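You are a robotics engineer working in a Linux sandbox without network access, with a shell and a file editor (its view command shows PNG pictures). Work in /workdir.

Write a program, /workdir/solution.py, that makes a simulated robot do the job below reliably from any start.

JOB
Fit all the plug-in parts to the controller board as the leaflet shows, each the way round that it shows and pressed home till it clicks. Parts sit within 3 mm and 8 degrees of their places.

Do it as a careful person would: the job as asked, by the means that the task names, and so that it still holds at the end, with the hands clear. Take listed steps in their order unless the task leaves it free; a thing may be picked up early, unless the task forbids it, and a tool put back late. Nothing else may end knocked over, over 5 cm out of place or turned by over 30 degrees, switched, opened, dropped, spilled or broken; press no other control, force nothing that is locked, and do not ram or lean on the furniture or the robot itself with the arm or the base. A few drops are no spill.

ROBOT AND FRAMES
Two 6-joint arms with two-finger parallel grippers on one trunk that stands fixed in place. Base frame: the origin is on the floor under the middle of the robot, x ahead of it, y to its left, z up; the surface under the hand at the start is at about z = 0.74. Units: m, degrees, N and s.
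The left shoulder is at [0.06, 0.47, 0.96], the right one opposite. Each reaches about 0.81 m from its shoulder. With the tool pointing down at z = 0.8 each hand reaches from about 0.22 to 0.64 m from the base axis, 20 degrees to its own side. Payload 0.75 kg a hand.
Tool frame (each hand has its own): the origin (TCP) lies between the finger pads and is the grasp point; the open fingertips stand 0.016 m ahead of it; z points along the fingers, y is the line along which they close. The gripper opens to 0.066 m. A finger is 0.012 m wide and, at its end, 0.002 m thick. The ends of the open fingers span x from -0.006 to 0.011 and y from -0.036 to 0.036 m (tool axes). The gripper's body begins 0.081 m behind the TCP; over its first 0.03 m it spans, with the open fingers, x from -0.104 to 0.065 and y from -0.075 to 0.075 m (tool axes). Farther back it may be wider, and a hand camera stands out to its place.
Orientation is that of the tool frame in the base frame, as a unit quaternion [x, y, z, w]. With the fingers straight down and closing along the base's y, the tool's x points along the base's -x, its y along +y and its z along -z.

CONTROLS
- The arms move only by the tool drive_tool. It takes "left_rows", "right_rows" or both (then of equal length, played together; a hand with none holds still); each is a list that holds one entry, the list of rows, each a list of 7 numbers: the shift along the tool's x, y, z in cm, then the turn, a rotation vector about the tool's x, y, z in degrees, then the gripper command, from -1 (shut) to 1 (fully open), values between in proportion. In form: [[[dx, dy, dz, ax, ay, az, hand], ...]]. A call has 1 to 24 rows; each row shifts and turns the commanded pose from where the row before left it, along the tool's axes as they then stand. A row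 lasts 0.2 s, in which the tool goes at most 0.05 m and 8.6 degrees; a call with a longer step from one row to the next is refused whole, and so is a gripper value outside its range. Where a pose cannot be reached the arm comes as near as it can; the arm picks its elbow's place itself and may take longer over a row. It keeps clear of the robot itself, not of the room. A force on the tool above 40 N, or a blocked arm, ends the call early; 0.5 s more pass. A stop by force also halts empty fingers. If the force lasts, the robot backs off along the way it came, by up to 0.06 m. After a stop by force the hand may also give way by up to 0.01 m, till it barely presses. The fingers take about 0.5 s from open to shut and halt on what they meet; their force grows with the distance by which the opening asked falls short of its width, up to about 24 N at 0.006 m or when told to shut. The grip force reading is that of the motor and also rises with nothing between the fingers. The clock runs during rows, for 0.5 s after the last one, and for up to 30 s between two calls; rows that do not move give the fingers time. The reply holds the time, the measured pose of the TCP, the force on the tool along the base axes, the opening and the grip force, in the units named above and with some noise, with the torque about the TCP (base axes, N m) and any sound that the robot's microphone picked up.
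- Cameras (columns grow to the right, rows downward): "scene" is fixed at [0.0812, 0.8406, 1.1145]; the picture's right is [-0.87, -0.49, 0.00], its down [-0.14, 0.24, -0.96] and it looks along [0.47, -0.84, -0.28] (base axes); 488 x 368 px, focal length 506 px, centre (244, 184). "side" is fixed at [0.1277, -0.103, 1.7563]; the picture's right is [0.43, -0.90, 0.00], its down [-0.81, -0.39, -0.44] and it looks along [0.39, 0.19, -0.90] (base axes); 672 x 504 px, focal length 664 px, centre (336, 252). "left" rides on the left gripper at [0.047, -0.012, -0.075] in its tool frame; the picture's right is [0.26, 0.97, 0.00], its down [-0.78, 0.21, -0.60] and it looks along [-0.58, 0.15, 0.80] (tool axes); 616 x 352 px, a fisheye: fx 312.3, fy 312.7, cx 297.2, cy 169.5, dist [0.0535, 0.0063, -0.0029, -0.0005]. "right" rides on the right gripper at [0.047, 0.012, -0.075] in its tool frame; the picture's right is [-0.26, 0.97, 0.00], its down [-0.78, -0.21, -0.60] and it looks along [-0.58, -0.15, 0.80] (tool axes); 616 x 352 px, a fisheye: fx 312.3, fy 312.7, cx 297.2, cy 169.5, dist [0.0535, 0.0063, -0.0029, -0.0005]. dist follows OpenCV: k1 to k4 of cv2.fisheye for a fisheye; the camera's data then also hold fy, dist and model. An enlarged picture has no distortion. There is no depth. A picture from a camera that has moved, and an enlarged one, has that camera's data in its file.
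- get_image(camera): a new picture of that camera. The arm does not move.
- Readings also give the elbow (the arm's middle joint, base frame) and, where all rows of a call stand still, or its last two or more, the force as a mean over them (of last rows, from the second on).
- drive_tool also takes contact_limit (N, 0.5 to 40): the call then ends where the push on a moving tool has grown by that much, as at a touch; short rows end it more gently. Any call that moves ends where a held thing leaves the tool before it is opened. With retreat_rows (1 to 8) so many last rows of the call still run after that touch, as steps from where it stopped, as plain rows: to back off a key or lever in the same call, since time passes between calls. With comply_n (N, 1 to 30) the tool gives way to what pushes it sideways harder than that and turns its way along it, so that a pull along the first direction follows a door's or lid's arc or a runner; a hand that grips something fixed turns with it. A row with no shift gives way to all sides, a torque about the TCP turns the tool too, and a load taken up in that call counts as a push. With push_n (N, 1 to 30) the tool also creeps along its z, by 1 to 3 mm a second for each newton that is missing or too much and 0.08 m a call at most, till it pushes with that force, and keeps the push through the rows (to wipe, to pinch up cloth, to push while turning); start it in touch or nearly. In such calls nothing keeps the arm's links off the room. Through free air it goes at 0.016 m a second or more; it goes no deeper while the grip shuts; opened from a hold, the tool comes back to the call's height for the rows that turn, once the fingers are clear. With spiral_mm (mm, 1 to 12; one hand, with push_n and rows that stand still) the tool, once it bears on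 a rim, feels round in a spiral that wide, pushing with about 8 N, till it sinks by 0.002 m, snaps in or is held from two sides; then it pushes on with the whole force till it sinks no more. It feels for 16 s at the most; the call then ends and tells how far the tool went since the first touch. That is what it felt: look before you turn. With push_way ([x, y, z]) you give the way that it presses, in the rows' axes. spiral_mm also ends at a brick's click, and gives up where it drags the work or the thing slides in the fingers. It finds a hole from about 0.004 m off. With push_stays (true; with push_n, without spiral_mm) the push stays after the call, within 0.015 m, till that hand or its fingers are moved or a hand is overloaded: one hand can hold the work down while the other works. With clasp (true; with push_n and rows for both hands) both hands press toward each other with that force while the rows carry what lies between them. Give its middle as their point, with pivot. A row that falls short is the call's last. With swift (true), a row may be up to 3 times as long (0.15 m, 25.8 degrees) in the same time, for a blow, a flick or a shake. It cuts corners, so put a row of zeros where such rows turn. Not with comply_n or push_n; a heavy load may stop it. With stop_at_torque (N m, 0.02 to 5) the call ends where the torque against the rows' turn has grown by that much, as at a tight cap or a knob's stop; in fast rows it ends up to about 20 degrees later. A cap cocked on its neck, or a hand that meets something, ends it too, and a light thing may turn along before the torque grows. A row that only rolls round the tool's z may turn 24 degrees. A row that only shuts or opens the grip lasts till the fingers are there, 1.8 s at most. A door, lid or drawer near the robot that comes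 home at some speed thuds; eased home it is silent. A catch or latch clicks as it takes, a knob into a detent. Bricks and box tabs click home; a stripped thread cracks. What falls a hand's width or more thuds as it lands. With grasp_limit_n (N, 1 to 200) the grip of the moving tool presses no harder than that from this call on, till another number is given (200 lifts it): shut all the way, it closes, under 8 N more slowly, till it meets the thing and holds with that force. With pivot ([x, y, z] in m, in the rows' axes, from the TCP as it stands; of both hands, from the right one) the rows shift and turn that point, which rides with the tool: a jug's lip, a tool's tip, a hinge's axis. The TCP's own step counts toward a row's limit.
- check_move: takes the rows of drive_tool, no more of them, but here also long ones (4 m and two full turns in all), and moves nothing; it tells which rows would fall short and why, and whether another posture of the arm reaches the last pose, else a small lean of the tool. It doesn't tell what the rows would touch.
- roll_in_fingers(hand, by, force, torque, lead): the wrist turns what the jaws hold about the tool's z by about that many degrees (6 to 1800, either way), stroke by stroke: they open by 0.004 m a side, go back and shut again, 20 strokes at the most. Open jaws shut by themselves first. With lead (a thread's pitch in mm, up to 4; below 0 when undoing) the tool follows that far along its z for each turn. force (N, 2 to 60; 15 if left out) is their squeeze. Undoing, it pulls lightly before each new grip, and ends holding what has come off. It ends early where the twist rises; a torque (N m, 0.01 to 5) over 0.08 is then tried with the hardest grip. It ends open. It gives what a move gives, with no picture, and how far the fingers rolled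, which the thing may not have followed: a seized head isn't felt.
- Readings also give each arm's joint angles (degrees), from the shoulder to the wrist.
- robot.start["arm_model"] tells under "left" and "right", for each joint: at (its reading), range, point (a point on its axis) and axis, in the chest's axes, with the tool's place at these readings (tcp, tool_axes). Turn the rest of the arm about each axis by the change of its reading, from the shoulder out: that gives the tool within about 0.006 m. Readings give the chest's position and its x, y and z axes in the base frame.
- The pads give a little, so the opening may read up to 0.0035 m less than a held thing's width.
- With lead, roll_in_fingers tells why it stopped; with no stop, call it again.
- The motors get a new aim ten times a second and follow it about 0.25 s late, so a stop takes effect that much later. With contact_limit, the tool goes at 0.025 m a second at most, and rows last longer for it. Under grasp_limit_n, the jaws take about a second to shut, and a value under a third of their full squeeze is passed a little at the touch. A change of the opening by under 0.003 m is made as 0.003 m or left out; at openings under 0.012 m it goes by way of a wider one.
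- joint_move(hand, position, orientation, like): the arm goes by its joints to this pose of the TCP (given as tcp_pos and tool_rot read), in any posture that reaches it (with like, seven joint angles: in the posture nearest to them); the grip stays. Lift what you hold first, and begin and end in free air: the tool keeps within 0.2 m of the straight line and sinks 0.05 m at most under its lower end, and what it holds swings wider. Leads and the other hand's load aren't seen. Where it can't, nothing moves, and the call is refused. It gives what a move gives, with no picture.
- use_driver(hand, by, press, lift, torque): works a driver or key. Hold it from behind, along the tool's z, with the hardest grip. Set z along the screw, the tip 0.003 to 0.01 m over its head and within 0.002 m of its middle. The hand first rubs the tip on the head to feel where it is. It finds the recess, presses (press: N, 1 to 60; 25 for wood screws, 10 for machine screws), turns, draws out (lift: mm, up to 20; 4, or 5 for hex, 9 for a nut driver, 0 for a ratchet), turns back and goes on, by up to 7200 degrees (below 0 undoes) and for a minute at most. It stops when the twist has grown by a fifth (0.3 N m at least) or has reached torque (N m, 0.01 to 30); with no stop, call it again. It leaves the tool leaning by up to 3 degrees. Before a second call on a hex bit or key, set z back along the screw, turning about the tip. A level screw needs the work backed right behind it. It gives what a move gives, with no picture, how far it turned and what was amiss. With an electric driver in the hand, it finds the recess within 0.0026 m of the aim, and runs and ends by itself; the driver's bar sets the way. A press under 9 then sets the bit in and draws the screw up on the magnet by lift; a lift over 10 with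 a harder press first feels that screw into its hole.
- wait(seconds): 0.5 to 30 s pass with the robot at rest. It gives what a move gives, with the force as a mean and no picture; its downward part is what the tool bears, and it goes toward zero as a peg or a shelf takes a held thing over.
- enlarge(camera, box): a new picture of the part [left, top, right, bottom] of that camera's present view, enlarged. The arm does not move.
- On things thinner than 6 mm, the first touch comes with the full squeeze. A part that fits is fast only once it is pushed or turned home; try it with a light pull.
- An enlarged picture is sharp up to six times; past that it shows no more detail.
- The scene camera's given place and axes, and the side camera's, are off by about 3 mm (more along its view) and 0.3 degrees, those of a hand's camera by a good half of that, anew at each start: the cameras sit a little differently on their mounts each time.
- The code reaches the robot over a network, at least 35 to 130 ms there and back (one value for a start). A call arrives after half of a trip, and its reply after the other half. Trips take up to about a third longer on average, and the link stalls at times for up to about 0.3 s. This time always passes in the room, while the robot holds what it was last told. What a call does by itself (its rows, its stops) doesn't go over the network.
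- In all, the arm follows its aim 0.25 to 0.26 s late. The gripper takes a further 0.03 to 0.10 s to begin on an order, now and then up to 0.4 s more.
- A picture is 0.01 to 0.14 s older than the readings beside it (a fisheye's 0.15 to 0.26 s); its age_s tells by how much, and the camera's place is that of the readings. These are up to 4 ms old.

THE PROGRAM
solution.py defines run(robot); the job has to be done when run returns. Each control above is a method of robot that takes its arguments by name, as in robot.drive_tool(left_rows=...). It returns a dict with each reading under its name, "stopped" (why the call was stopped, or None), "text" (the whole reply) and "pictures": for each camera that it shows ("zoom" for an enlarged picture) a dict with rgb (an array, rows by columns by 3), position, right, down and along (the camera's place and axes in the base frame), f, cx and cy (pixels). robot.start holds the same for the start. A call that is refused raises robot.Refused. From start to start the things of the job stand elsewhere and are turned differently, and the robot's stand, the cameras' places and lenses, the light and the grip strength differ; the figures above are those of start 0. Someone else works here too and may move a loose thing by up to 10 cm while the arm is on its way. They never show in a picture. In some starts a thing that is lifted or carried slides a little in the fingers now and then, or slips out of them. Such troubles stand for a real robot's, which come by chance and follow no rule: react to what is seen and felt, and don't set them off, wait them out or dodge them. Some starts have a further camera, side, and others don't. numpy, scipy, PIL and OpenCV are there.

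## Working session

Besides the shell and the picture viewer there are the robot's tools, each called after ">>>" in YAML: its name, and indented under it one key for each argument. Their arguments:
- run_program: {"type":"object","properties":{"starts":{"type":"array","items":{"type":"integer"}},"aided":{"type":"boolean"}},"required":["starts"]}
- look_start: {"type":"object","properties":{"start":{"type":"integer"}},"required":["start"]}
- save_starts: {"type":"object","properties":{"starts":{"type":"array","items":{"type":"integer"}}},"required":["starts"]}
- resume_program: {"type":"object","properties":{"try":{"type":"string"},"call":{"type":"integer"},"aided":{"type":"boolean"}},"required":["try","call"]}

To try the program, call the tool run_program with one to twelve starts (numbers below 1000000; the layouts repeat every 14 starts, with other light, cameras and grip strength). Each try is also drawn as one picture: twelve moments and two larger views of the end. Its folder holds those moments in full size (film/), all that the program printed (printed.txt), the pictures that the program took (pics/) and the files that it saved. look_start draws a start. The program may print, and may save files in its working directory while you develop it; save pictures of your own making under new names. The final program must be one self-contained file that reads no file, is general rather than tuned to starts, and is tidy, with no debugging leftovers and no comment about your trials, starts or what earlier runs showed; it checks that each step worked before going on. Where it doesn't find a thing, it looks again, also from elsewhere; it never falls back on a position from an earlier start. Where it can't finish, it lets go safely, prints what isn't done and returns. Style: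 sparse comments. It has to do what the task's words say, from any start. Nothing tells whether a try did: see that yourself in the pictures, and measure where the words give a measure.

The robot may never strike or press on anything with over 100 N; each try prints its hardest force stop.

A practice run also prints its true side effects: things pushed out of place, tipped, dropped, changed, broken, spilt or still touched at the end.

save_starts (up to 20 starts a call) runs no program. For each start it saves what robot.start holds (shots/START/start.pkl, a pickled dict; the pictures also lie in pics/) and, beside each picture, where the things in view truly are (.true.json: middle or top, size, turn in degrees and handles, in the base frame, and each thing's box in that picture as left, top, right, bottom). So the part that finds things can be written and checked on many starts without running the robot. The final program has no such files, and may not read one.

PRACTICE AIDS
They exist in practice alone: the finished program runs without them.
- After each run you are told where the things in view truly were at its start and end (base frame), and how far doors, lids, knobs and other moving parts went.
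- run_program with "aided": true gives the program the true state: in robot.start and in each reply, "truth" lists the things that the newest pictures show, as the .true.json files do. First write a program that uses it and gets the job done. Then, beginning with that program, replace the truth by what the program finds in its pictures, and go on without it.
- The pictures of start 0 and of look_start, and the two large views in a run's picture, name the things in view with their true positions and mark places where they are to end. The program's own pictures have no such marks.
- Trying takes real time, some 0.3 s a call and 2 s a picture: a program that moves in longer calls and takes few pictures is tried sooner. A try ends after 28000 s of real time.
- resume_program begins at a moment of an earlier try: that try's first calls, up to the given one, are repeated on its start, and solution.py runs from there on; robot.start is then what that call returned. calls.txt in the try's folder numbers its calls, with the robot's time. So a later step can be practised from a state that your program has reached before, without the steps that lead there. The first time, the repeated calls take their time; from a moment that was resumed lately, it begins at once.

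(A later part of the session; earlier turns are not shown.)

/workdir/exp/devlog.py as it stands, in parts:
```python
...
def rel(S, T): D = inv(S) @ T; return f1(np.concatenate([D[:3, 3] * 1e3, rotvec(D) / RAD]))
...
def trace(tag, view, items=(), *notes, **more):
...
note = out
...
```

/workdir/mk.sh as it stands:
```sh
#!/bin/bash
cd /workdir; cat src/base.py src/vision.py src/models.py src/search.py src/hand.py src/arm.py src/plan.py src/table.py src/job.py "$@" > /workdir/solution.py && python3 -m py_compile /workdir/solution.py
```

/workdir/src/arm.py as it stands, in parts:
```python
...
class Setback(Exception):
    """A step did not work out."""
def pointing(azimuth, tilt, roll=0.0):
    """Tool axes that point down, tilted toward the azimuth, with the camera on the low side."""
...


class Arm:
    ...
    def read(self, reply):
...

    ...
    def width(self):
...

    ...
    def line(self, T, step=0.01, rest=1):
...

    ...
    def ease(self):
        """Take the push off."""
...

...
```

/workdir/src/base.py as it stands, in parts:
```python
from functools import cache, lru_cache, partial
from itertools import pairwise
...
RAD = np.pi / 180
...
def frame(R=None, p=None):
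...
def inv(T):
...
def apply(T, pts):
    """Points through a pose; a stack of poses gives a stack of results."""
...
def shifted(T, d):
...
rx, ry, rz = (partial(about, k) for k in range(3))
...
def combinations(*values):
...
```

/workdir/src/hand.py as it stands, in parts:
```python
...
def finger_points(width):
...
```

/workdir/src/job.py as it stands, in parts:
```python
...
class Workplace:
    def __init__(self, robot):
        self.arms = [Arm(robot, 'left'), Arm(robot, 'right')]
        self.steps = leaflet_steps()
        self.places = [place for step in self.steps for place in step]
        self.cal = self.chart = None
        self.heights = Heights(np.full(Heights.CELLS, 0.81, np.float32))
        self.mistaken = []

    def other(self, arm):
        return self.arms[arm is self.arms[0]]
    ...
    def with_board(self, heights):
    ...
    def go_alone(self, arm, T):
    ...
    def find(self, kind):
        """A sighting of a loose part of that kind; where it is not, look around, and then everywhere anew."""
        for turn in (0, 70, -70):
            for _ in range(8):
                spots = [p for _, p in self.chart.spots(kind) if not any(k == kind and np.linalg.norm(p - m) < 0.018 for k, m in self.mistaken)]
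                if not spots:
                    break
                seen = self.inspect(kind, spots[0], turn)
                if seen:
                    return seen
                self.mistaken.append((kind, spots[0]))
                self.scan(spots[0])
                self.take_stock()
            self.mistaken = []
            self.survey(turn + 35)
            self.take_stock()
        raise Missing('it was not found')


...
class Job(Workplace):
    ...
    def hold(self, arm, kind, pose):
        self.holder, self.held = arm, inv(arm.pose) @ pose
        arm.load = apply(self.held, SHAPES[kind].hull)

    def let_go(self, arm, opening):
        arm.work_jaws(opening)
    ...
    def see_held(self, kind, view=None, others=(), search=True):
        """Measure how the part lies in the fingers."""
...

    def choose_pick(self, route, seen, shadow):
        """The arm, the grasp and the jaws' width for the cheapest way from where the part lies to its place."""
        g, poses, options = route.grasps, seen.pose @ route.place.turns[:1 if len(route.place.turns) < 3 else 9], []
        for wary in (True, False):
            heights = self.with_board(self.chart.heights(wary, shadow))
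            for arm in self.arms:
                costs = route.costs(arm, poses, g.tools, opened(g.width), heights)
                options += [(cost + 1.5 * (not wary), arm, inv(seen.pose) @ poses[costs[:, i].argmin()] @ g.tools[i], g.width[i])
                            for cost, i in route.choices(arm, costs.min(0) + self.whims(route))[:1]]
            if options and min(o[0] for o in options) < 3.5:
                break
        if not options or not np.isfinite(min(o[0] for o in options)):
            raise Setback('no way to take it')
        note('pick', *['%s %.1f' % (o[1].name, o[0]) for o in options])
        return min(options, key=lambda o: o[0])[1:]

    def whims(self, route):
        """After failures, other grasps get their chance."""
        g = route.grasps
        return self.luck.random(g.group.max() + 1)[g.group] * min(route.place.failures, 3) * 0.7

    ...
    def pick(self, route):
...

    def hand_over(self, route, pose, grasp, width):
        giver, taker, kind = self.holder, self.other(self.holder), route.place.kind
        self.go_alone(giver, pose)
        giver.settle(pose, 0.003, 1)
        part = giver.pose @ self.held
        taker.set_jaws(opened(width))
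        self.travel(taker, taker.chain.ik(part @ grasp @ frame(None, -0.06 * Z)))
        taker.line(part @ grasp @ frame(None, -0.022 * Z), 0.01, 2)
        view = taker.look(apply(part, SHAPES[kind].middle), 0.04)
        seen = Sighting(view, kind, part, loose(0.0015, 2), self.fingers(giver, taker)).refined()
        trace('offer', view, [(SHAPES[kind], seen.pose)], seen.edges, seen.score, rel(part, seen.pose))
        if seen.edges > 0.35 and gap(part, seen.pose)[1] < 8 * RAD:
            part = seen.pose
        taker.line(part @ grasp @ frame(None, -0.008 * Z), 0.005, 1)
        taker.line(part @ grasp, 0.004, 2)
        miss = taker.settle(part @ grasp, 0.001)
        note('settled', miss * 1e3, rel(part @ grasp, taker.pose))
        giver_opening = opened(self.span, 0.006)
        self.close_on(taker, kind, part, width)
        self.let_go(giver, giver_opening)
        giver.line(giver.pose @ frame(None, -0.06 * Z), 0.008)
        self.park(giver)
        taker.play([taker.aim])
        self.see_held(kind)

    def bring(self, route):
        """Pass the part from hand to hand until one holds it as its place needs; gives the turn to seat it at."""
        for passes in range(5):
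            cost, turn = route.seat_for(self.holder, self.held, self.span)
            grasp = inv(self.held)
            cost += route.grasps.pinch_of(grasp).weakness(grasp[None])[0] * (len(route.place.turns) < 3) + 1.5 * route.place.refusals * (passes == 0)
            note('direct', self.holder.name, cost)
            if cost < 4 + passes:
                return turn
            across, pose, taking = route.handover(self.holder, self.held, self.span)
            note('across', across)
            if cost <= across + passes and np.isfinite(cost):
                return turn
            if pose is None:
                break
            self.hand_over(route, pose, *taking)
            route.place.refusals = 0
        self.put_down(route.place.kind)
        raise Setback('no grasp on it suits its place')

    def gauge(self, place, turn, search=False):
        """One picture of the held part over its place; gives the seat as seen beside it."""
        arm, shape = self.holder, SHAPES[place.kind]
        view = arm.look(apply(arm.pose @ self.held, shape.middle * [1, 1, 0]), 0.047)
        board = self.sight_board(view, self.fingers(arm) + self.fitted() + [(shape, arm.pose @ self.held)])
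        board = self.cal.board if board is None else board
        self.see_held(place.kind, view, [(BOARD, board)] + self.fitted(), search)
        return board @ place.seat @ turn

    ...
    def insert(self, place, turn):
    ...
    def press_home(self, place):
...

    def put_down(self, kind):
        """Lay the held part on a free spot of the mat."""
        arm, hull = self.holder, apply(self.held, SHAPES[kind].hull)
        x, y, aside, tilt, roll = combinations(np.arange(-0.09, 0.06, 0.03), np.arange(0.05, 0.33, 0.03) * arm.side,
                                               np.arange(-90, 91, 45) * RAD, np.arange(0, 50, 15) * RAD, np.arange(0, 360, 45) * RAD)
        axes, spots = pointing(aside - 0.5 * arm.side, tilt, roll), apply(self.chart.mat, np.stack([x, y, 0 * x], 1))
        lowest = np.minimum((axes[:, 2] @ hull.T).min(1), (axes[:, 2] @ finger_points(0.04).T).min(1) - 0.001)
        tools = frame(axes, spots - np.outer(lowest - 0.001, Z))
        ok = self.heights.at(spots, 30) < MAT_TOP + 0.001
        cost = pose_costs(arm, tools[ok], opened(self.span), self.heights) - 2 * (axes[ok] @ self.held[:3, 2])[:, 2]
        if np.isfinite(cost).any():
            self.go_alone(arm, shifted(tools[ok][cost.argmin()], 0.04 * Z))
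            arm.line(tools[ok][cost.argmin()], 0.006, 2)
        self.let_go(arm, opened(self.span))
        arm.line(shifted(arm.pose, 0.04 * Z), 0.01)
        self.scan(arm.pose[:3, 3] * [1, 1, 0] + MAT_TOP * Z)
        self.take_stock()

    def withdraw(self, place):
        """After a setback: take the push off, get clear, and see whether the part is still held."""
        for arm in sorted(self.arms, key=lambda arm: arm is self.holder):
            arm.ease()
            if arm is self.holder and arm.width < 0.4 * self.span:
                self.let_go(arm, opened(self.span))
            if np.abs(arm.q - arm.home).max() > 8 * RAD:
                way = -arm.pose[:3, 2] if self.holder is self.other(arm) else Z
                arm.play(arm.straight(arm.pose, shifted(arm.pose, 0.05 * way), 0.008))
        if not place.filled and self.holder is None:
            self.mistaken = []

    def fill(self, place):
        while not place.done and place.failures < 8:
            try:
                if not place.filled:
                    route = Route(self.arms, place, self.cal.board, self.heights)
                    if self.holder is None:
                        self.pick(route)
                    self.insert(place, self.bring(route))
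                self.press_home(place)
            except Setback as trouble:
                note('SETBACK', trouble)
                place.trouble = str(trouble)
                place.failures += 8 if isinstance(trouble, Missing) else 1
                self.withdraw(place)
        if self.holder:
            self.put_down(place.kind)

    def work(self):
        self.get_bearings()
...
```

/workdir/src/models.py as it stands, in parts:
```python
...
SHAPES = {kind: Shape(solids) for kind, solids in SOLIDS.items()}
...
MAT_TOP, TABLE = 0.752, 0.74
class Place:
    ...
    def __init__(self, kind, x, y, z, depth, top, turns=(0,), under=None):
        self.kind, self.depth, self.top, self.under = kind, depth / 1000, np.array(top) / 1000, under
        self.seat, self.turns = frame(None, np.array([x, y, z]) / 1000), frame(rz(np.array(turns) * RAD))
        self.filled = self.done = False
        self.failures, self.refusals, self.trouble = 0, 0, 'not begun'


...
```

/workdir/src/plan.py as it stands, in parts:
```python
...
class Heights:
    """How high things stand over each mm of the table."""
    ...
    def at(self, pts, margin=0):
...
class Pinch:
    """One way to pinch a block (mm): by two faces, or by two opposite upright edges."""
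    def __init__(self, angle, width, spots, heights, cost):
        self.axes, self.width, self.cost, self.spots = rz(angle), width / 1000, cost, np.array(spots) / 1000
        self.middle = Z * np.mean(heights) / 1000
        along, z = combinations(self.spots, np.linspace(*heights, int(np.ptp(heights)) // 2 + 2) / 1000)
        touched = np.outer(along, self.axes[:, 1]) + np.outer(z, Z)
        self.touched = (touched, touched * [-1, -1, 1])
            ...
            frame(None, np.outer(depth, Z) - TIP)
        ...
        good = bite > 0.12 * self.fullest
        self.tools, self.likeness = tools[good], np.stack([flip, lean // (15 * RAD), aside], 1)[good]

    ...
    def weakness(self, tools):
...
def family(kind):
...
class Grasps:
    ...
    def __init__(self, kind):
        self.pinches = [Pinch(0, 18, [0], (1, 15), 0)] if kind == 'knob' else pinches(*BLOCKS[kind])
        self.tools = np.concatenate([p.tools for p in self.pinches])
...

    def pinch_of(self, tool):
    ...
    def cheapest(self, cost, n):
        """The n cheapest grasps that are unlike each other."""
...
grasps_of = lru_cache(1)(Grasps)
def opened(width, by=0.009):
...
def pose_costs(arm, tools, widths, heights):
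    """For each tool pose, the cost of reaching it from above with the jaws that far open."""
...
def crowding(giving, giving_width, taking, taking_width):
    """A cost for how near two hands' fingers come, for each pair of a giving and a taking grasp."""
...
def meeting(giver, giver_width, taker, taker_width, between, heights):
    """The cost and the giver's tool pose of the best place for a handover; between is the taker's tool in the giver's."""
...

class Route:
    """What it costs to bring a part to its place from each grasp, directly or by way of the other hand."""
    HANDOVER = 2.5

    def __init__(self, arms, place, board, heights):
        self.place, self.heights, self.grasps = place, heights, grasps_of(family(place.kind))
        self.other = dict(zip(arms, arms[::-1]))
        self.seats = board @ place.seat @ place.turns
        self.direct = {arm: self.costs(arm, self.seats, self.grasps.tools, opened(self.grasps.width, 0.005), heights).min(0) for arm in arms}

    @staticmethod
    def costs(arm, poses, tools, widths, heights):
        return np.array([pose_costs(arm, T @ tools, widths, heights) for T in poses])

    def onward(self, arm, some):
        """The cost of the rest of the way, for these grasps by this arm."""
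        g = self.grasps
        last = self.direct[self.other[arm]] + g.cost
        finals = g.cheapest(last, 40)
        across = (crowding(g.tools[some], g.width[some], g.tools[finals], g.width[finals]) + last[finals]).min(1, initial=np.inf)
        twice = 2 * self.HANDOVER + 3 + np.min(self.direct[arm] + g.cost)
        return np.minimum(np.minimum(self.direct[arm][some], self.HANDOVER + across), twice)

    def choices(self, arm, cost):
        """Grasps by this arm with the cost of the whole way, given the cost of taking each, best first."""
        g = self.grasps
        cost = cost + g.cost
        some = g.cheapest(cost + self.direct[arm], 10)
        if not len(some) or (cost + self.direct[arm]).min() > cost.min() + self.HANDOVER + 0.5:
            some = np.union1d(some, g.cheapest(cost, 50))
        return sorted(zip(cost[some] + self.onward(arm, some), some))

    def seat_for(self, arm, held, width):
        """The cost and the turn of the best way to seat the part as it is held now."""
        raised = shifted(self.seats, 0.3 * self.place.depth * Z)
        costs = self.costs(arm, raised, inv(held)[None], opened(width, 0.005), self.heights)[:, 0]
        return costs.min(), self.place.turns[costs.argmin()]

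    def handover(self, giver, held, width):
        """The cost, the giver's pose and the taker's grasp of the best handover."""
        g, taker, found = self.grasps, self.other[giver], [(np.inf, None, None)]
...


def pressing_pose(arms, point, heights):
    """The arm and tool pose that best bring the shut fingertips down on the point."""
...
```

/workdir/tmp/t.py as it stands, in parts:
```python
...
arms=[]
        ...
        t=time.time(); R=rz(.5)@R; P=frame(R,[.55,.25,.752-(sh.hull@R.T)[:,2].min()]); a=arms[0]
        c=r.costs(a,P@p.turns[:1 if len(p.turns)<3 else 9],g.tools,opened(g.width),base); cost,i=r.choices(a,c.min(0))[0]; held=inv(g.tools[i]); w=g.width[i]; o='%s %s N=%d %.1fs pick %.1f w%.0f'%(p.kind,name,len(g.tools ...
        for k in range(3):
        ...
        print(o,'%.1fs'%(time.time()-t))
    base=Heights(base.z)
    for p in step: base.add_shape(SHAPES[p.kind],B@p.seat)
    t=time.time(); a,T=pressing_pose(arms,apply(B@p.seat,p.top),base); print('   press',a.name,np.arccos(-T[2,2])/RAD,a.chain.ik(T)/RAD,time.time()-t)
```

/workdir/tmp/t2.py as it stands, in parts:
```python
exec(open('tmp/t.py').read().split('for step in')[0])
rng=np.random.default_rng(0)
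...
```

```bash
cd /workdir && python3 - <<'EOF'
s=open('src/base.py').read()
s=s.replace("from functools import cache, lru_cache, partial","from functools import cache, cached_property, lru_cache, partial")
open('src/base.py','w').write(s)
s=open('src/plan.py').read()
s=s.replace("np.stack([flip, lean // (15 * RAD), aside], 1)[good]","np.stack([flip, lean // (15 * RAD), aside, depth // 0.004], 1)[good]")
s=s.replace("[Pinch(0, 18, [0], (1, 15), 0)] if kind","[Pinch(a, 18, [0], (1, 15), 0) for a in (0, np.pi / 2)] if kind")
a=s.index('class Route:'); b=s.index('def pressing_pose')
s=s[:a]+'''class Route:
    """What it costs to bring a part to its place from each grasp: directly, by a stop on the table, or by the other hand."""
    STOP, HANDOVER = 2.5, 3.5

    def __init__(self, arms, place, board, heights):
        self.place, self.heights, self.grasps = place, heights, grasps_of(family(place.kind))
        self.other = dict(zip(arms, arms[::-1]))
        self.seats = board @ place.seat @ place.turns
        self.direct = {arm: self.costs(arm, self.seats, self.grasps.tools, opened(self.grasps.width, 0.005), heights).min(0) for arm in arms}

    @staticmethod
    def costs(arm, poses, tools, widths, heights):
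        return np.array([pose_costs(arm, T @ tools, widths, heights) for T in poses])

    @cached_property
    def stops(self):
        """Poses to stand the part in between the arms, the cost onward from each, and each grasp's cost by way of them."""
        g, shape = self.grasps, SHAPES[self.place.kind]
        spots = np.stack(combinations(np.arange(0.29, 0.39, 0.01), np.arange(-0.2, 0.2, 0.01), TABLE), 1)
        crowded = sum(self.heights.at(spots, margin) > TABLE + 0.001 for margin in (20, 30, 45))
        spot = spots[np.argmin(crowded + np.linalg.norm(spots - [0.35, 0, TABLE], axis=1))]
        rests = rx(np.array([90, -90] if 'fuse' in self.place.kind else [0]) * RAD)
        poses = np.array([frame(R, spot - R @ shape.middle * (X + Y) - (shape.hull @ R[2]).min() * Z)
                          for rest in rests for R in rz(np.arange(0, 360, 20) * RAD) @ rest])
        reach = {arm: self.costs(arm, poses, g.tools, opened(g.width), self.heights) for arm in self.other}
        onward = self.STOP + np.min([(reach[arm] + self.direct[arm] + g.cost).min(1) for arm in reach], 0)
        return poses, onward, {arm: (reach[arm] + onward[:, None]).min(0) for arm in reach}

    def single_handed(self, arm):
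        return np.minimum(self.direct[arm], self.stops[2][arm])

    def first_grasp(self, arm, cost, thorough):
        """The cost of the whole way and the best grasp for this arm to begin it with, given the cost of taking each."""
        g = self.grasps
        cost = cost + g.cost
        total = cost + (self.single_handed(arm) if thorough else self.direct[arm])
        if thorough:
            last = self.single_handed(self.other[arm]) + g.cost
            some, finals = g.cheapest(cost, 120), g.cheapest(last, 200)
            across = crowding(g.tools[some], g.width[some], g.tools[finals], g.width[finals]) + last[finals]
            total[some] = np.minimum(total[some], cost[some] + np.minimum(self.HANDOVER + across.min(1, initial=np.inf), 15))
        return total.min(), total.argmin()

    def seat_for(self, arm, held, width):
        """The cost and the turn of the best way to seat the part as it is held now."""
        raised = shifted(self.seats, 0.3 * self.place.depth * Z)
        costs = self.costs(arm, raised, inv(held)[None], opened(width, 0.005), self.heights)[:, 0]
        return costs.min() + self.grasps.pinch_of(inv(held)).weakness(inv(held)[None])[0], self.place.turns[costs.argmin()]

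    def stop_for(self, arm, held, width):
        """The cost and the part's pose of the best stop on the table."""
        poses, onward, _ = self.stops
        costs = pose_costs(arm, shifted(poses, 0.001 * Z) @ inv(held), opened(width), self.heights) + onward
        return costs.min(), poses[costs.argmin()]

    def handover(self, giver, held, width):
        """The cost, the giver's pose, and the taker's grasp and width of the best handover."""
        g, taker = self.grasps, self.other[giver]
        cost = crowding(inv(held)[None], [width], g.tools, g.width)[0] + g.cost + np.minimum(self.single_handed(taker), 12)
        for i in g.cheapest(cost, 30):
            effort, pose = meeting(giver, width, taker, g.width[i], held @ g.tools[i], self.heights)
            if effort < 2:
                return self.HANDOVER + cost[i], (pose, g.tools[i], g.width[i])
        return np.inf, None


'''+s[b:]
open('src/plan.py','w').write(s)

s=open('src/job.py').read()
a=s.index("    def choose_pick"); b=s.index("    def whims")
s=s[:a]+'''    def choose_pick(self, route, seen, shadow):
        """The arm, the grasp and the jaws' width for the cheapest way from where the part lies to its place."""
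        g, turns, whims, options = route.grasps, route.place.turns, self.whims(route), []
        for wary, thorough, enough in ((True, False, 3), (False, False, 3.5), (True, True, 5), (False, True, np.inf)):
            heights = self.with_board(self.chart.heights(wary, shadow))
            for arm in self.arms:
                costs = route.costs(arm, seen.pose @ turns, g.tools, opened(g.width), heights)
                cost, i = route.first_grasp(arm, costs.min(0) + whims, thorough)
                options.append((cost + 1.5 * (not wary), arm, turns[costs[:, i].argmin()] @ g.tools[i], g.width[i]))
            best = min(options, key=lambda o: o[0])
            note('pick', *['%s %.1f' % (o[1].name, o[0]) for o in options[-2:]])
            if best[0] < enough:
                return best[1:]
        raise Setback('no way to take it')

'''+s[b:]
s=s.replace('''        self.holder, self.held = arm, inv(arm.pose) @ pose
''','''        self.holder, self.held = arm, inv(arm.pose) @ pose
        if kind == 'knob':
            self.held = self.held @ frame(rz(np.arctan2(self.held[1, 1], self.held[1, 0])))
''')
a=s.index("    def bring"); b=s.index("    def gauge")
s=s[:a]+'''    def bring(self, route):
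        """Take the held part on toward its place: into it, into the other hand, or to a stop on the table."""
        place = route.place
        for passes in range(3):
            state = self.holder, self.held, self.span
            direct, turn = route.seat_for(*state)
            direct += 2 * place.refusals - place.regrips
            note('direct', self.holder.name, direct)
            if direct > 3.5:
                (stop, pose), (across, plan) = route.stop_for(*state), route.handover(*state)
                note('stop', stop, 'across', across)
                if across < min(direct, stop) and passes < 2:
                    self.hand_over(place.kind, *plan)
                    place.refusals = 0
                    continue
                if stop < direct or direct == np.inf:
                    place.refusals, place.regrips = 0, place.regrips + 1
                    return self.put_down(place.kind, pose if stop < np.inf else None)
            return self.insert(place, turn)

'''+s[b:]
s=s.replace('''    def hand_over(self, route, pose, grasp, width):
        giver, taker, kind = self.holder, self.other(self.holder), route.place.kind''','''    def hand_over(self, kind, pose, grasp, width):
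        giver, taker = self.holder, self.other(self.holder)''')
a=s.index("    def put_down"); b=s.index("    def withdraw")
s=s[:a]+'''    def free_spot(self, kind):
        """A pose for the held part on a free spot of the mat, whichever way up."""
        arm, hull = self.holder, apply(self.held, SHAPES[kind].hull)
        x, y, aside, tilt, roll = combinations(np.arange(-0.09, 0.06, 0.03), np.arange(0.05, 0.33, 0.03) * arm.side,
                                               np.arange(-90, 91, 45) * RAD, np.arange(0, 50, 15) * RAD, np.arange(0, 360, 45) * RAD)
        axes, spots = pointing(aside - 0.5 * arm.side, tilt, roll), apply(self.chart.mat, np.stack([x, y, 0 * x], 1))
        lowest = (axes[:, 2] @ np.concatenate([hull, finger_points(0.04) + 0.002 * Z]).T).min(1)
        tools = frame(axes, spots - np.outer(lowest, Z))
        cost = pose_costs(arm, tools, opened(self.span), self.heights) - 2 * (axes @ self.held[:3, 2])[:, 2]
        return tools[np.argmin(cost + 100 * (self.heights.at(spots, 30) - MAT_TOP))] @ self.held

    def put_down(self, kind, pose=None):
        arm, pose = self.holder, self.free_spot(kind) if pose is None else pose
        self.go_alone(arm, shifted(pose @ inv(self.held), 0.035 * Z))
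        self.see_held(kind, search=False)
        tool = pose @ inv(self.held)
        arm.line(shifted(tool, 0.006 * Z), 0.008, 2)
        arm.line(shifted(tool, -0.0015 * Z), 0.002, 2)
        note('down', rel(tool, arm.pose))
        arm.ease()
        self.let_go(arm, opened(self.span))
        arm.line(shifted(arm.pose, 0.04 * Z), 0.008)
        self.last_seen = apply(pose, SHAPES[kind].middle)

'''+s[b:]
s=s.replace("self.mistaken = []\n\n    def other","self.mistaken, self.last_seen = [], None\n\n    def other")
s=s.replace('''                if not spots:
                    break
''','''                if self.last_seen is not None:
                    spots, self.last_seen = [self.last_seen], None
                if not spots:
                    break
''')
s=s.replace('''        while not place.done and place.failures < 8:
            try:
                if not place.filled:
                    route = Route(self.arms, place, self.cal.board, self.heights)
                    if self.holder is None:
                        self.pick(route)
                    self.insert(place, self.bring(route))
                self.press_home(place)
''','''        while not place.done and place.failures + place.regrips < 10:
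            try:
                if not place.filled:
                    route = Route(self.arms, place, self.cal.board, self.heights)
                    if self.holder is None:
                        self.pick(route)
                    self.bring(route)
                if place.filled:
                    self.press_home(place)
''').replace("place.failures += 8 if","place.failures += 10 if")
s=s.replace('''        if not place.filled and self.holder is None:
            self.mistaken = []
''','')
s=s.replace("    def withdraw(self, place):","    def withdraw(self):").replace("self.withdraw(place)","self.withdraw()")
s=s.replace('''        if self.holder:
            self.put_down(place.kind)
''','''        if self.holder:
            self.put_down(place.kind)
        self.last_seen = None
''')
open('src/job.py','w').write(s)
s=open('src/models.py').read()
s=s.replace("self.failures, self.refusals, self.trouble = 0, 0, 'not begun'","self.failures, self.refusals, self.regrips, self.trouble = 0, 0, 0, 'not begun'")
open('src/models.py','w').write(s)

s=open('tmp/t.py').read()
a=s.index("        c=r.costs("); b=s.index("    base=Heights(base.z)")
s=s[:a]+'''        c=r.costs(a,P@p.turns,g.tools,opened(g.width),base); cost,i=r.first_grasp(a,c.min(0),True); held=inv(g.tools[i]); w=g.width[i]; o='%s %s %.1fs pick %.1f w%.0f'%(p.kind,name,t1,cost,w*1e3)
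        for k in range(3):
            d,_=r.seat_for(a,held,w); st,_=r.stop_for(a,held,w); x,pl=r.handover(a,held,w); o+=' | %s direct %.1f stop %.1f across %.1f'%(a.name[0],d,st,x)
            if x>=min(d,st): break
            o+=' z%.2f ang%.0f w%.0f'%(pl[0][2,3],np.arccos((held@pl[1])[2,2])/RAD,pl[2]*1e3); a=r.other[a]; held,w=inv(pl[1]),pl[2]
        print(o,'%.1fs'%(time.time()-t))
'''+s[b:s.index("    t=time.time(); a,T=pressing")]
open('tmp/t.py','w').write(s)
EOF
./mk.sh exp/devlog.py; python3 tmp/t.py
```

```text
red driver flip 0.2s pick 6.5 w30 | l direct inf stop inf across 6.3 z0.85 ang180 w23 | r direct inf stop 2.8 across 15.5 6.5s
red driver side 0.2s pick 6.4 w23 | l direct inf stop inf across 6.3 z0.85 ang108 w30 | r direct inf stop 2.8 across 15.5 0.7s
heat sink flip 0.3s pick 7.3 w14 | l direct inf stop inf across 7.3 z0.85 ang180 w14 | r direct inf stop 2.8 across 16.5 7.3s
heat sink side 0.3s pick 8.2 w14 | l direct inf stop inf across 7.7 z0.85 ang124 w14 | r direct inf stop 2.8 across 16.2 0.7s
processor flip 0.2s pick 6.3 w52 | l direct inf stop inf across 6.1 z0.85 ang180 w23 | r direct inf stop 2.6 across 15.5 4.2s
processor side 0.2s pick 6.2 w52 | l direct inf stop inf across 6.1 z0.85 ang108 w23 | r direct inf stop 2.6 across 15.5 0.6s
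regulator flip 0.2s pick 4.5 w23 | l direct inf stop inf across 4.5 z0.85 ang136 w25 | r direct 1.0 stop 3.8 across 8.3 6.0s
regulator side 0.2s pick 5.8 w23 | l direct inf stop inf across 5.3 z0.85 ang111 w25 | r direct 1.6 stop 3.8 across 15.5 0.7s
red fuse flip 0.2s pick 5.4 w5 | l direct inf stop inf across 5.4 z0.85 ang136 w19 | r direct 1.0 stop inf across 16.3 5.5s
red fuse side 0.2s pick 6.3 w19 | l direct inf stop 5.6 across 16.9 0.4s
relay flip 0.6s pick 3.7 w16 | l direct inf stop inf across 3.7 z0.85 ang160 w22 | r direct 0.2 stop 2.9 across 15.5 8.9s
relay side 0.6s pick 4.0 w22 | l direct inf stop inf across 3.9 z0.85 ang106 w16 | r direct 0.3 stop 3.1 across 15.5 0.9s
plug flip 0.2s pick 6.9 w22 | l direct inf stop inf across 6.9 z0.85 ang180 w12 | r direct inf stop 3.2 across 15.6 7.6s
plug side 0.2s pick 7.1 w22 | l direct inf stop inf across 7.0 z0.85 ang108 w12 | r direct inf stop 3.2 across 15.6 0.5s
knob flip 0.4s pick 4.0 w18 | l direct inf stop inf across 4.0 z0.85 ang156 w18 | r direct 0.2 stop 3.1 across 15.8 2.0s
knob side 0.4s pick 5.8 w18 | l direct inf stop inf across 5.0 z0.85 ang122 w18 | r direct 0.8 stop 3.0 across 15.7 0.4s
```

```bash
cd /workdir && sed -i 's/rz(np.arange(0, 360, 20) \* RAD) @ rest\]/rz(np.arange(0, 360, 30) * RAD) @ rest]/' src/plan.py && ./mk.sh exp/devlog.py
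```

```text
(no output)
```

>>> run_program:
  starts: [0]

```text
start 0: the program ran to its end; ended at 2957 s after 1597 calls; force stops 3, the hardest at 45 N; side effects: none; picture: runs/026_start0/film.png
truly, at the start (base frame, m): controller board middle [0.559, 0.03, 0.772], turned -90.0 degrees; red driver module middle [0.631, 0.382, 0.759], turned 159.0 degrees; heat sink middle [0.547, 0.268, 0.76], turned 129.0 degrees; green terminal plug middle [0.445, 0.16, 0.758], turned -56.0 degrees; purple driver module middle [0.617, 0.273, 0.759], turned 42.0 degrees; heat sink middle [0.673, 0.327, 0.76], turned 122.0 degrees; green terminal plug middle [0.424, 0.044, 0.758], turned 131.0 degrees; blue driver module middle [0.513, 0.221, 0.759], turned -23.0 degrees; heat sink middle [0.611, 0.216, 0.76], turned 135.0 degrees; green terminal plug middle [0.442, 0.112, 0.758], turned 76.0 degrees; yellow driver module middle [0.673, 0.24, 0.759], turned 44.0 degrees; heat sink middle [0.643, 0.169, 0.76], turned -150.0 degrees; green terminal plug middle [0.428, 0.276, 0.758], turned -90.0 degrees; teal processor module middle [0.614, -0.166, 0.759], turned 124.0 degrees; white regulator module middle [0.646, -0.303, 0.761], turned -125.0 degrees; orange relay middle [0.509, -0.191, 0.76], turned 132.0 degrees
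truly, at the end (base frame, m): controller board middle [0.56, 0.03, 0.772], turned -90.0 degrees; red driver module middle [0.566, 0.11, 0.784], turned -90.0 degrees; heat sink middle [0.449, 0.21, 0.76], turned -37.0 degrees; green terminal plug middle [0.613, 0.03, 0.788], turned 90.0 degrees; purple driver module middle [0.566, 0.07, 0.784], turned -90.0 degrees; heat sink middle [0.674, 0.327, 0.76], turned 122.0 degrees; green terminal plug middle [0.613, 0.07, 0.788], turned 90.0 degrees; blue driver module middle [0.566, 0.03, 0.784], turned -90.0 degrees; heat sink middle [0.564, 0.071, 0.797], turned 91.0 degrees; green terminal plug middle [0.613, 0.11, 0.788], turned -90.0 degrees; yellow driver module middle [0.566, -0.01, 0.784], turned -90.0 degrees; heat sink middle [0.564, 0.03, 0.797], turned -90.0 degrees; green terminal plug middle [0.336, 0.025, 0.746], turned 70.0 degrees; teal processor module middle [0.52, 0.1, 0.784], turned -90.0 degrees; white regulator module middle [0.517, 0.032, 0.786], turned -91.0 degrees; orange relay middle [0.549, -0.054, 0.782], turned -80.0 degrees
Not done: heat sink (the fingers did not close on it)
Not done: heat sink (it is no longer there)
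Not done: plug (the fingers did not close on it)
Not done: knob (the fingers did not close on it)
```

```bash
cd /workdir; wc runs/026_start0/out.txt; grep -v -e survey -e ' sight ' runs/026_start0/out.txt | cut -c1-210 | head -135
```

```text
 1048  9366 47706 runs/026_start0/out.txt
   6.5 #0 board left 0.57
 133.7 ===== red driver cpu 5.74
 141.3 #19 part left red driver 0.61 1.02 0.80
 141.3 hover -0.69
 141.3 pick left 0.8 right inf
 141.3 grasp left 23.00 tilt 11.95 in part 12.00 up -0.0 -0.0 1.0 q 3.8 61.0 45.1 12.3 75.7 69.1
 148.8 #20 hover left 0.55 0.96 0.6 0.9 1.3 3.6 -2.2 0.1
 148.8 hover 0.26
 153.4 settled 0.70 -0.3 0.4 0.5 -0.2 0.1 -0.1
 155.7 grip 23.00 22.40
 158.1 #21 held left 0.44 0.83 0.4 -0.7 -2.1 -2.6 -1.0 0.2 w 22.40
 158.1 direct left 0.57
 167.3 insert left tilt 14.77 q 39.0 56.9 48.6 -11.1 63.7 -137.2
 169.0 #22 held left 0.47 0.78 -0.2 -0.0 0.1 -0.9 0.7 -0.3 w 22.40
 183.1 feel (1.1 1.2 8.5) (0.9 0.2 5.5) (0.8 0.2 5.6) (0.8 0.2 5.6) (0.8 0.1 5.6) (0.6 0.3 5.8) (0.6 0.3 5.8) (0.7 0.1 5.8) (0.6 0.2 5.8) (0.5 0.2 5.8) (0.5 0.1 5.8) (0.1 0.2 5.9) 0.0 -0.3 6.0 0.6 -0.4 0.3
 184.3 push 8 -0.2 0.2 3.8 -4.0 3.2 12.7 sh 56.23
 185.6 push 14 0.2 -0.2 1.9 -4.5 2.5 19.2 sh 57.20
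 186.8 !! left snap 
 186.8 push 20 0.0 -0.3 -1.1 -0.2 -0.6 22.9 sh 58.15
 188.4 after 0.1 -0.3 -0.4 0.2 -0.0 0.2
 194.4 #23 check left 0.54 0.90 -0.1 -0.6 1.5 -1.7 -2.2 -0.2
 194.4 ===== purple driver cpu 9.07
 198.6 #24 part left purple driver 0.54 0.94 0
 198.6 hover -0.52
 198.6 pick left 0.9 right inf
 198.6 grasp left 30.00 tilt 33.46 in part 32.00 up 0.0 0.0 1.0 q 30.6 54.7 64.5 -39.1 56.8 -86.9
 205.1 #25 hover left 0.55 0.94 0.0 0.3 0.3 1.0 0.4 0.1
 205.1 hover -0.11
 213.1 settled 1.57 -1.1 0.0 1.2 -0.4 0.0 -0.1
 215.4 grip 30.00 29.00
 217.6 #26 held left 0.56 0.92 0.1 0.5 0.4 0.1 0.4 0.2 w 29.00
 217.6 direct left 0.74
 227.2 insert left tilt 32.58 q 29.2 60.2 48.4 33.1 58.4 104.8
 228.9 #27 held left 0.54 0.84 -0.2 0.2 -0.9 1.8 0.3 0.1 w 29.00
 243.0 feel (0.1 -0.5 9.2) (0.9 -0.4 6.8) (0.9 -0.4 6.9) (1.1 -0.4 6.6) (1.0 -0.5 6.5) (1.0 -0.5 6.5) (1.0 -0.5 5.6) (0.9 -0.4 5.7) (0.6 -0.3 5.8) (0.7 -0.3 5.6) (0.6 -0.2 5.6) (0.6 -0.2 5.6) 0.2 0.5 5.6 1.2 -1
 244.3 push 8 0.8 -0.1 4.9 -4.8 4.3 11.3 sh 61.74
 245.5 !! left snap 
 245.5 push 14 0.6 -0.1 1.7 -2.8 0.4 15.3 sh 62.59
 247.1 after 0.4 0.5 2.2 -0.0 -0.5 0.3
 252.5 #28 check left 0.66 0.96 -0.2 -1.0 2.5 -3.8 0.0 -0.2
 252.5 ===== blue driver cpu 11.60
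 257.6 #29 part left blue driver 0.64 1.03 0.93
 257.6 hover -0.14
 257.6 pick left 1.2 right inf
 257.6 grasp left 23.00 tilt 35.94 in part 36.00 up 0.0 -0.0 1.0 q 42.6 53.9 66.9 -35.8 74.2 -55.0
 265.2 #30 hover left 0.57 0.97 -0.0 -0.2 -0.1 -1.7 1.3 0.1
 265.2 hover -0.35
 270.0 settled 0.44 -0.3 -0.3 -0.2 -0.2 -0.1 0.2
 272.3 grip 23.00 22.40
 274.6 #31 held left 0.51 0.87 -0.2 0.4 -0.2 0.5 -0.3 -0.1 w 22.40
 274.6 direct left 1.12
 278.5 insert left tilt 35.63 q 49.5 61.3 46.5 -34.2 52.9 -114.0
 280.1 #32 held left 0.39 0.67 -0.4 -1.1 3.0 -1.4 0.5 -0.2 w 22.40
 288.1 feel (0.4 0.1 9.0) (1.4 -0.0 8.5) (1.5 0.1 8.2) (1.4 0.1 8.2) (1.5 0.1 8.1) (0.8 -0.1 6.2) (0.5 0.0 5.4) -0.0 0.5 5.4 0.8 -0.1 0.0
 289.4 push 8 0.2 -0.0 4.8 -7.0 6.7 12.1 sh 61.10
 290.6 push 14 0.3 -0.1 4.8 -5.2 5.2 17.2 sh 61.99
 291.8 push 20 0.5 -0.2 4.5 -3.6 0.5 24.4 sh 62.84
 293.1 push 24 0.6 -0.3 3.7 -6.1 5.1 27.0 sh 63.44
 294.4 push 28 0.7 -0.3 3.3 -4.5 3.7 29.4 sh 64.09
 295.6 push 32 0.8 -0.4 3.0 -2.5 3.6 31.3 sh 64.70
 297.0 #33 held left 0.41 0.66 0.5 2.1 0.4 11.1 -1.1 0.5 w 22.40
 297.0 after 0.3 2.5 4.2 12.0 -0.7 0.0
 298.7 #34 held left 0.46 0.78 0.4 0.1 -0.1 0.6 -1.4 -0.0 w 22.40
 301.2 feel (7.0 -5.6 49.6) (-3.4 4.8 3.2) -4.8 -3.3 3.2 -0.1 -0.2 0.1
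 302.5 push 8 1.7 -1.0 19.1 0.3 0.3 1.2 sh 70.00
 303.9 push 14 -1.5 0.8 30.5 -9.3 8.7 3.0 sh 70.00
 305.1 push 20 -1.7 0.8 45.6 -8.7 10.1 3.2 sh 70.00
 306.4 push 24 -2.6 1.1 61.6 -7.0 7.2 2.9 sh 70.00
 307.7 push 28 -6.7 3.4 59.8 -1.9 2.3 2.9 sh 70.00
 308.9 push 32 -9.5 6.0 43.3 -3.1 4.6 1.3 sh 70.00
 310.4 #35 held left 0.45 0.76 -1.6 -1.2 -5.0 1.1 0.9 -0.1 w 22.40
 310.4 after -4.6 -7.3 64.2 0.4 0.3 0.1
 312.9 #36 held left 0.46 0.80 1.3 1.2 5.0 -0.7 0.0 0.0 w 22.40
 318.4 feel (11.2 -9.4 75.3) (-7.6 7.5 1.8) -7.7 -7.4 1.8 -0.1 -0.0 0.5
 320.0 push 8 7.2 -9.1 72.9 -4.1 4.4 3.8 sh 70.00
 321.2 push 14 -7.4 5.3 64.0 -1.5 0.6 2.1 sh 69.28
 322.5 push 20 -6.8 4.1 68.4 -4.6 4.7 4.8 sh 70.00
 323.7 push 24 -10.0 5.8 61.1 -7.0 7.6 2.7 sh 70.00
 325.0 push 28 -8.7 4.6 64.1 -7.0 6.8 4.0 sh 70.00
 326.2 push 32 -10.4 4.9 60.7 -6.8 8.1 3.6 sh 70.00
 327.6 #37 held left 0.44 0.76 0.1 0.4 -0.5 0.5 -0.1 0.1 w 22.40
 327.6 after -4.3 -9.5 64.8 -1.0 0.1 0.3
 327.6 SETBACK it does not go in
 332.8 direct left inf
 332.8 stop 3.87 across 11.11
 338.8 #38 held left 0.40 0.72 0.1 -0.4 -0.6 -1.2 -0.1 -0.2 w 22.40
 342.7 down 0.7 0.1 0.5 0.1 -0.0 -0.2
 352.0 #39 part left blue driver 0.54 0.91 0.62
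 352.0 hover -0.30
 352.0 pick left 1.4 right 5.3
 352.0 grasp left 23.00 tilt 38.54 in part 40.00 up 0.0 -0.0 1.0 q 70.4 45.6 88.1 -55.6 44.3 110.3
 358.7 #40 hover left 0.46 0.78 0.5 -0.4 0.5 1.1 1.7 0.8
 358.7 hover 0.80
 364.4 settled 0.58 -0.6 0.2 0.1 -0.1 0.1 -0.2
 366.7 grip 23.00 22.40
 368.9 #41 held left 0.39 0.60 0.2 0.0 1.1 0.5 -0.1 -0.2 w 22.40
 368.9 direct left -0.13
 372.0 insert left tilt 39.34 q 49.8 61.0 48.2 -39.5 50.2 70.6
 373.7 #42 held left 0.40 0.61 -0.1 0.1 -0.2 -0.2 0.0 0.0 w 22.40
 379.2 feel (-0.3 -0.1 7.3) (1.9 -0.2 5.9) (1.9 -0.5 5.9) (0.3 -0.0 6.7) (-0.1 -0.2 5.0) 0.2 -0.1 5.0 0.7 -0.2 -0.4
 380.4 push 8 0.1 -0.1 3.8 -4.6 5.1 11.3 sh 60.54
 381.7 push 14 0.5 -0.3 2.3 -5.2 5.2 15.4 sh 61.50
 382.9 !! left snap 
 382.9 push 20 0.1 -0.4 -0.2 -3.1 2.5 21.4 sh 62.51
 384.3 after 0.2 0.1 0.3 0.5 0.2 -0.3
 393.0 #43 check left 0.61 0.90 -0.1 -0.6 2.2 -1.5 -0.8 -0.6
 393.0 ===== yellow driver cpu 21.08
 396.7 #44 part left yellow driver 0.69 1.10 0
 396.7 hover 1.10
 396.7 pick left inf right inf
 396.7 pick left inf right inf
 396.7 pick left 5.4 right inf
 396.7 pick left 6.9 right inf
 396.7 grasp left 23.00 tilt 25.81 in part 28.00 up 0.0 0.0 1.0 q 16.6 58.2 53.8 16.1 45.6 141.5
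 405.8 #45 hover left 0.66 1.08 -0.4 -1.1 -1.0 -3.9 3.2 0.0
 405.8 hover -0.04
 413.8 settled 1.73 -1.4 0.1 0.9 0.2 -0.1 0.2
 416.1 grip 23.00 22.40
 418.3 #46 held left 0.49 0.89 0.1 0.3 -1.2 0.1 -0.3 0.7 w 22.40
 418.3 direct left inf
 418.3 stop 5.12 across 7.00
 424.0 #47 held left 0.43 0.64 0.2 -0.1 -0.2 -0.3 -0.8 -0.2 w 22.40
 428.1 down 0.4 -0.8 -0.4 -0.0 0.2 -0.1
 436.7 #48 part left yellow driver 0.61 1.00 0
 436.7 hover -0.21
 436.7 pick left 3.2 right 2.3
 436.7 grasp right 23.00 tilt 51.59 in part 52.00 up 0.0 -0.0 1.0 q 71.0 45.2 98.6 -99.1 33.7 128.7
 446.6 #49 hover right 0.56 0.94 -1.5 -0.1 0.2 0.3 2.4 0.3
 446.6 hover 0.47
 451.3 settled 0.77 0.7 0.1 -0.2 0.1 0.0 -0.1
 453.6 grip 23.00 22.40
 455.8 #50 held right 0.53 0.83 0.1 1.0 0.7 0.3 0.3 0.2 w 22.40
 455.8 direct right 0.50
 459.1 insert right tilt 51.71 q 54.1 63.7 49.2 -58.7 48.5 87.6
 460.8 #51 held right 0.48 0.78 0.1 0.1 -0.0 -0.1 -0.4 -0.2 w 22.40
```

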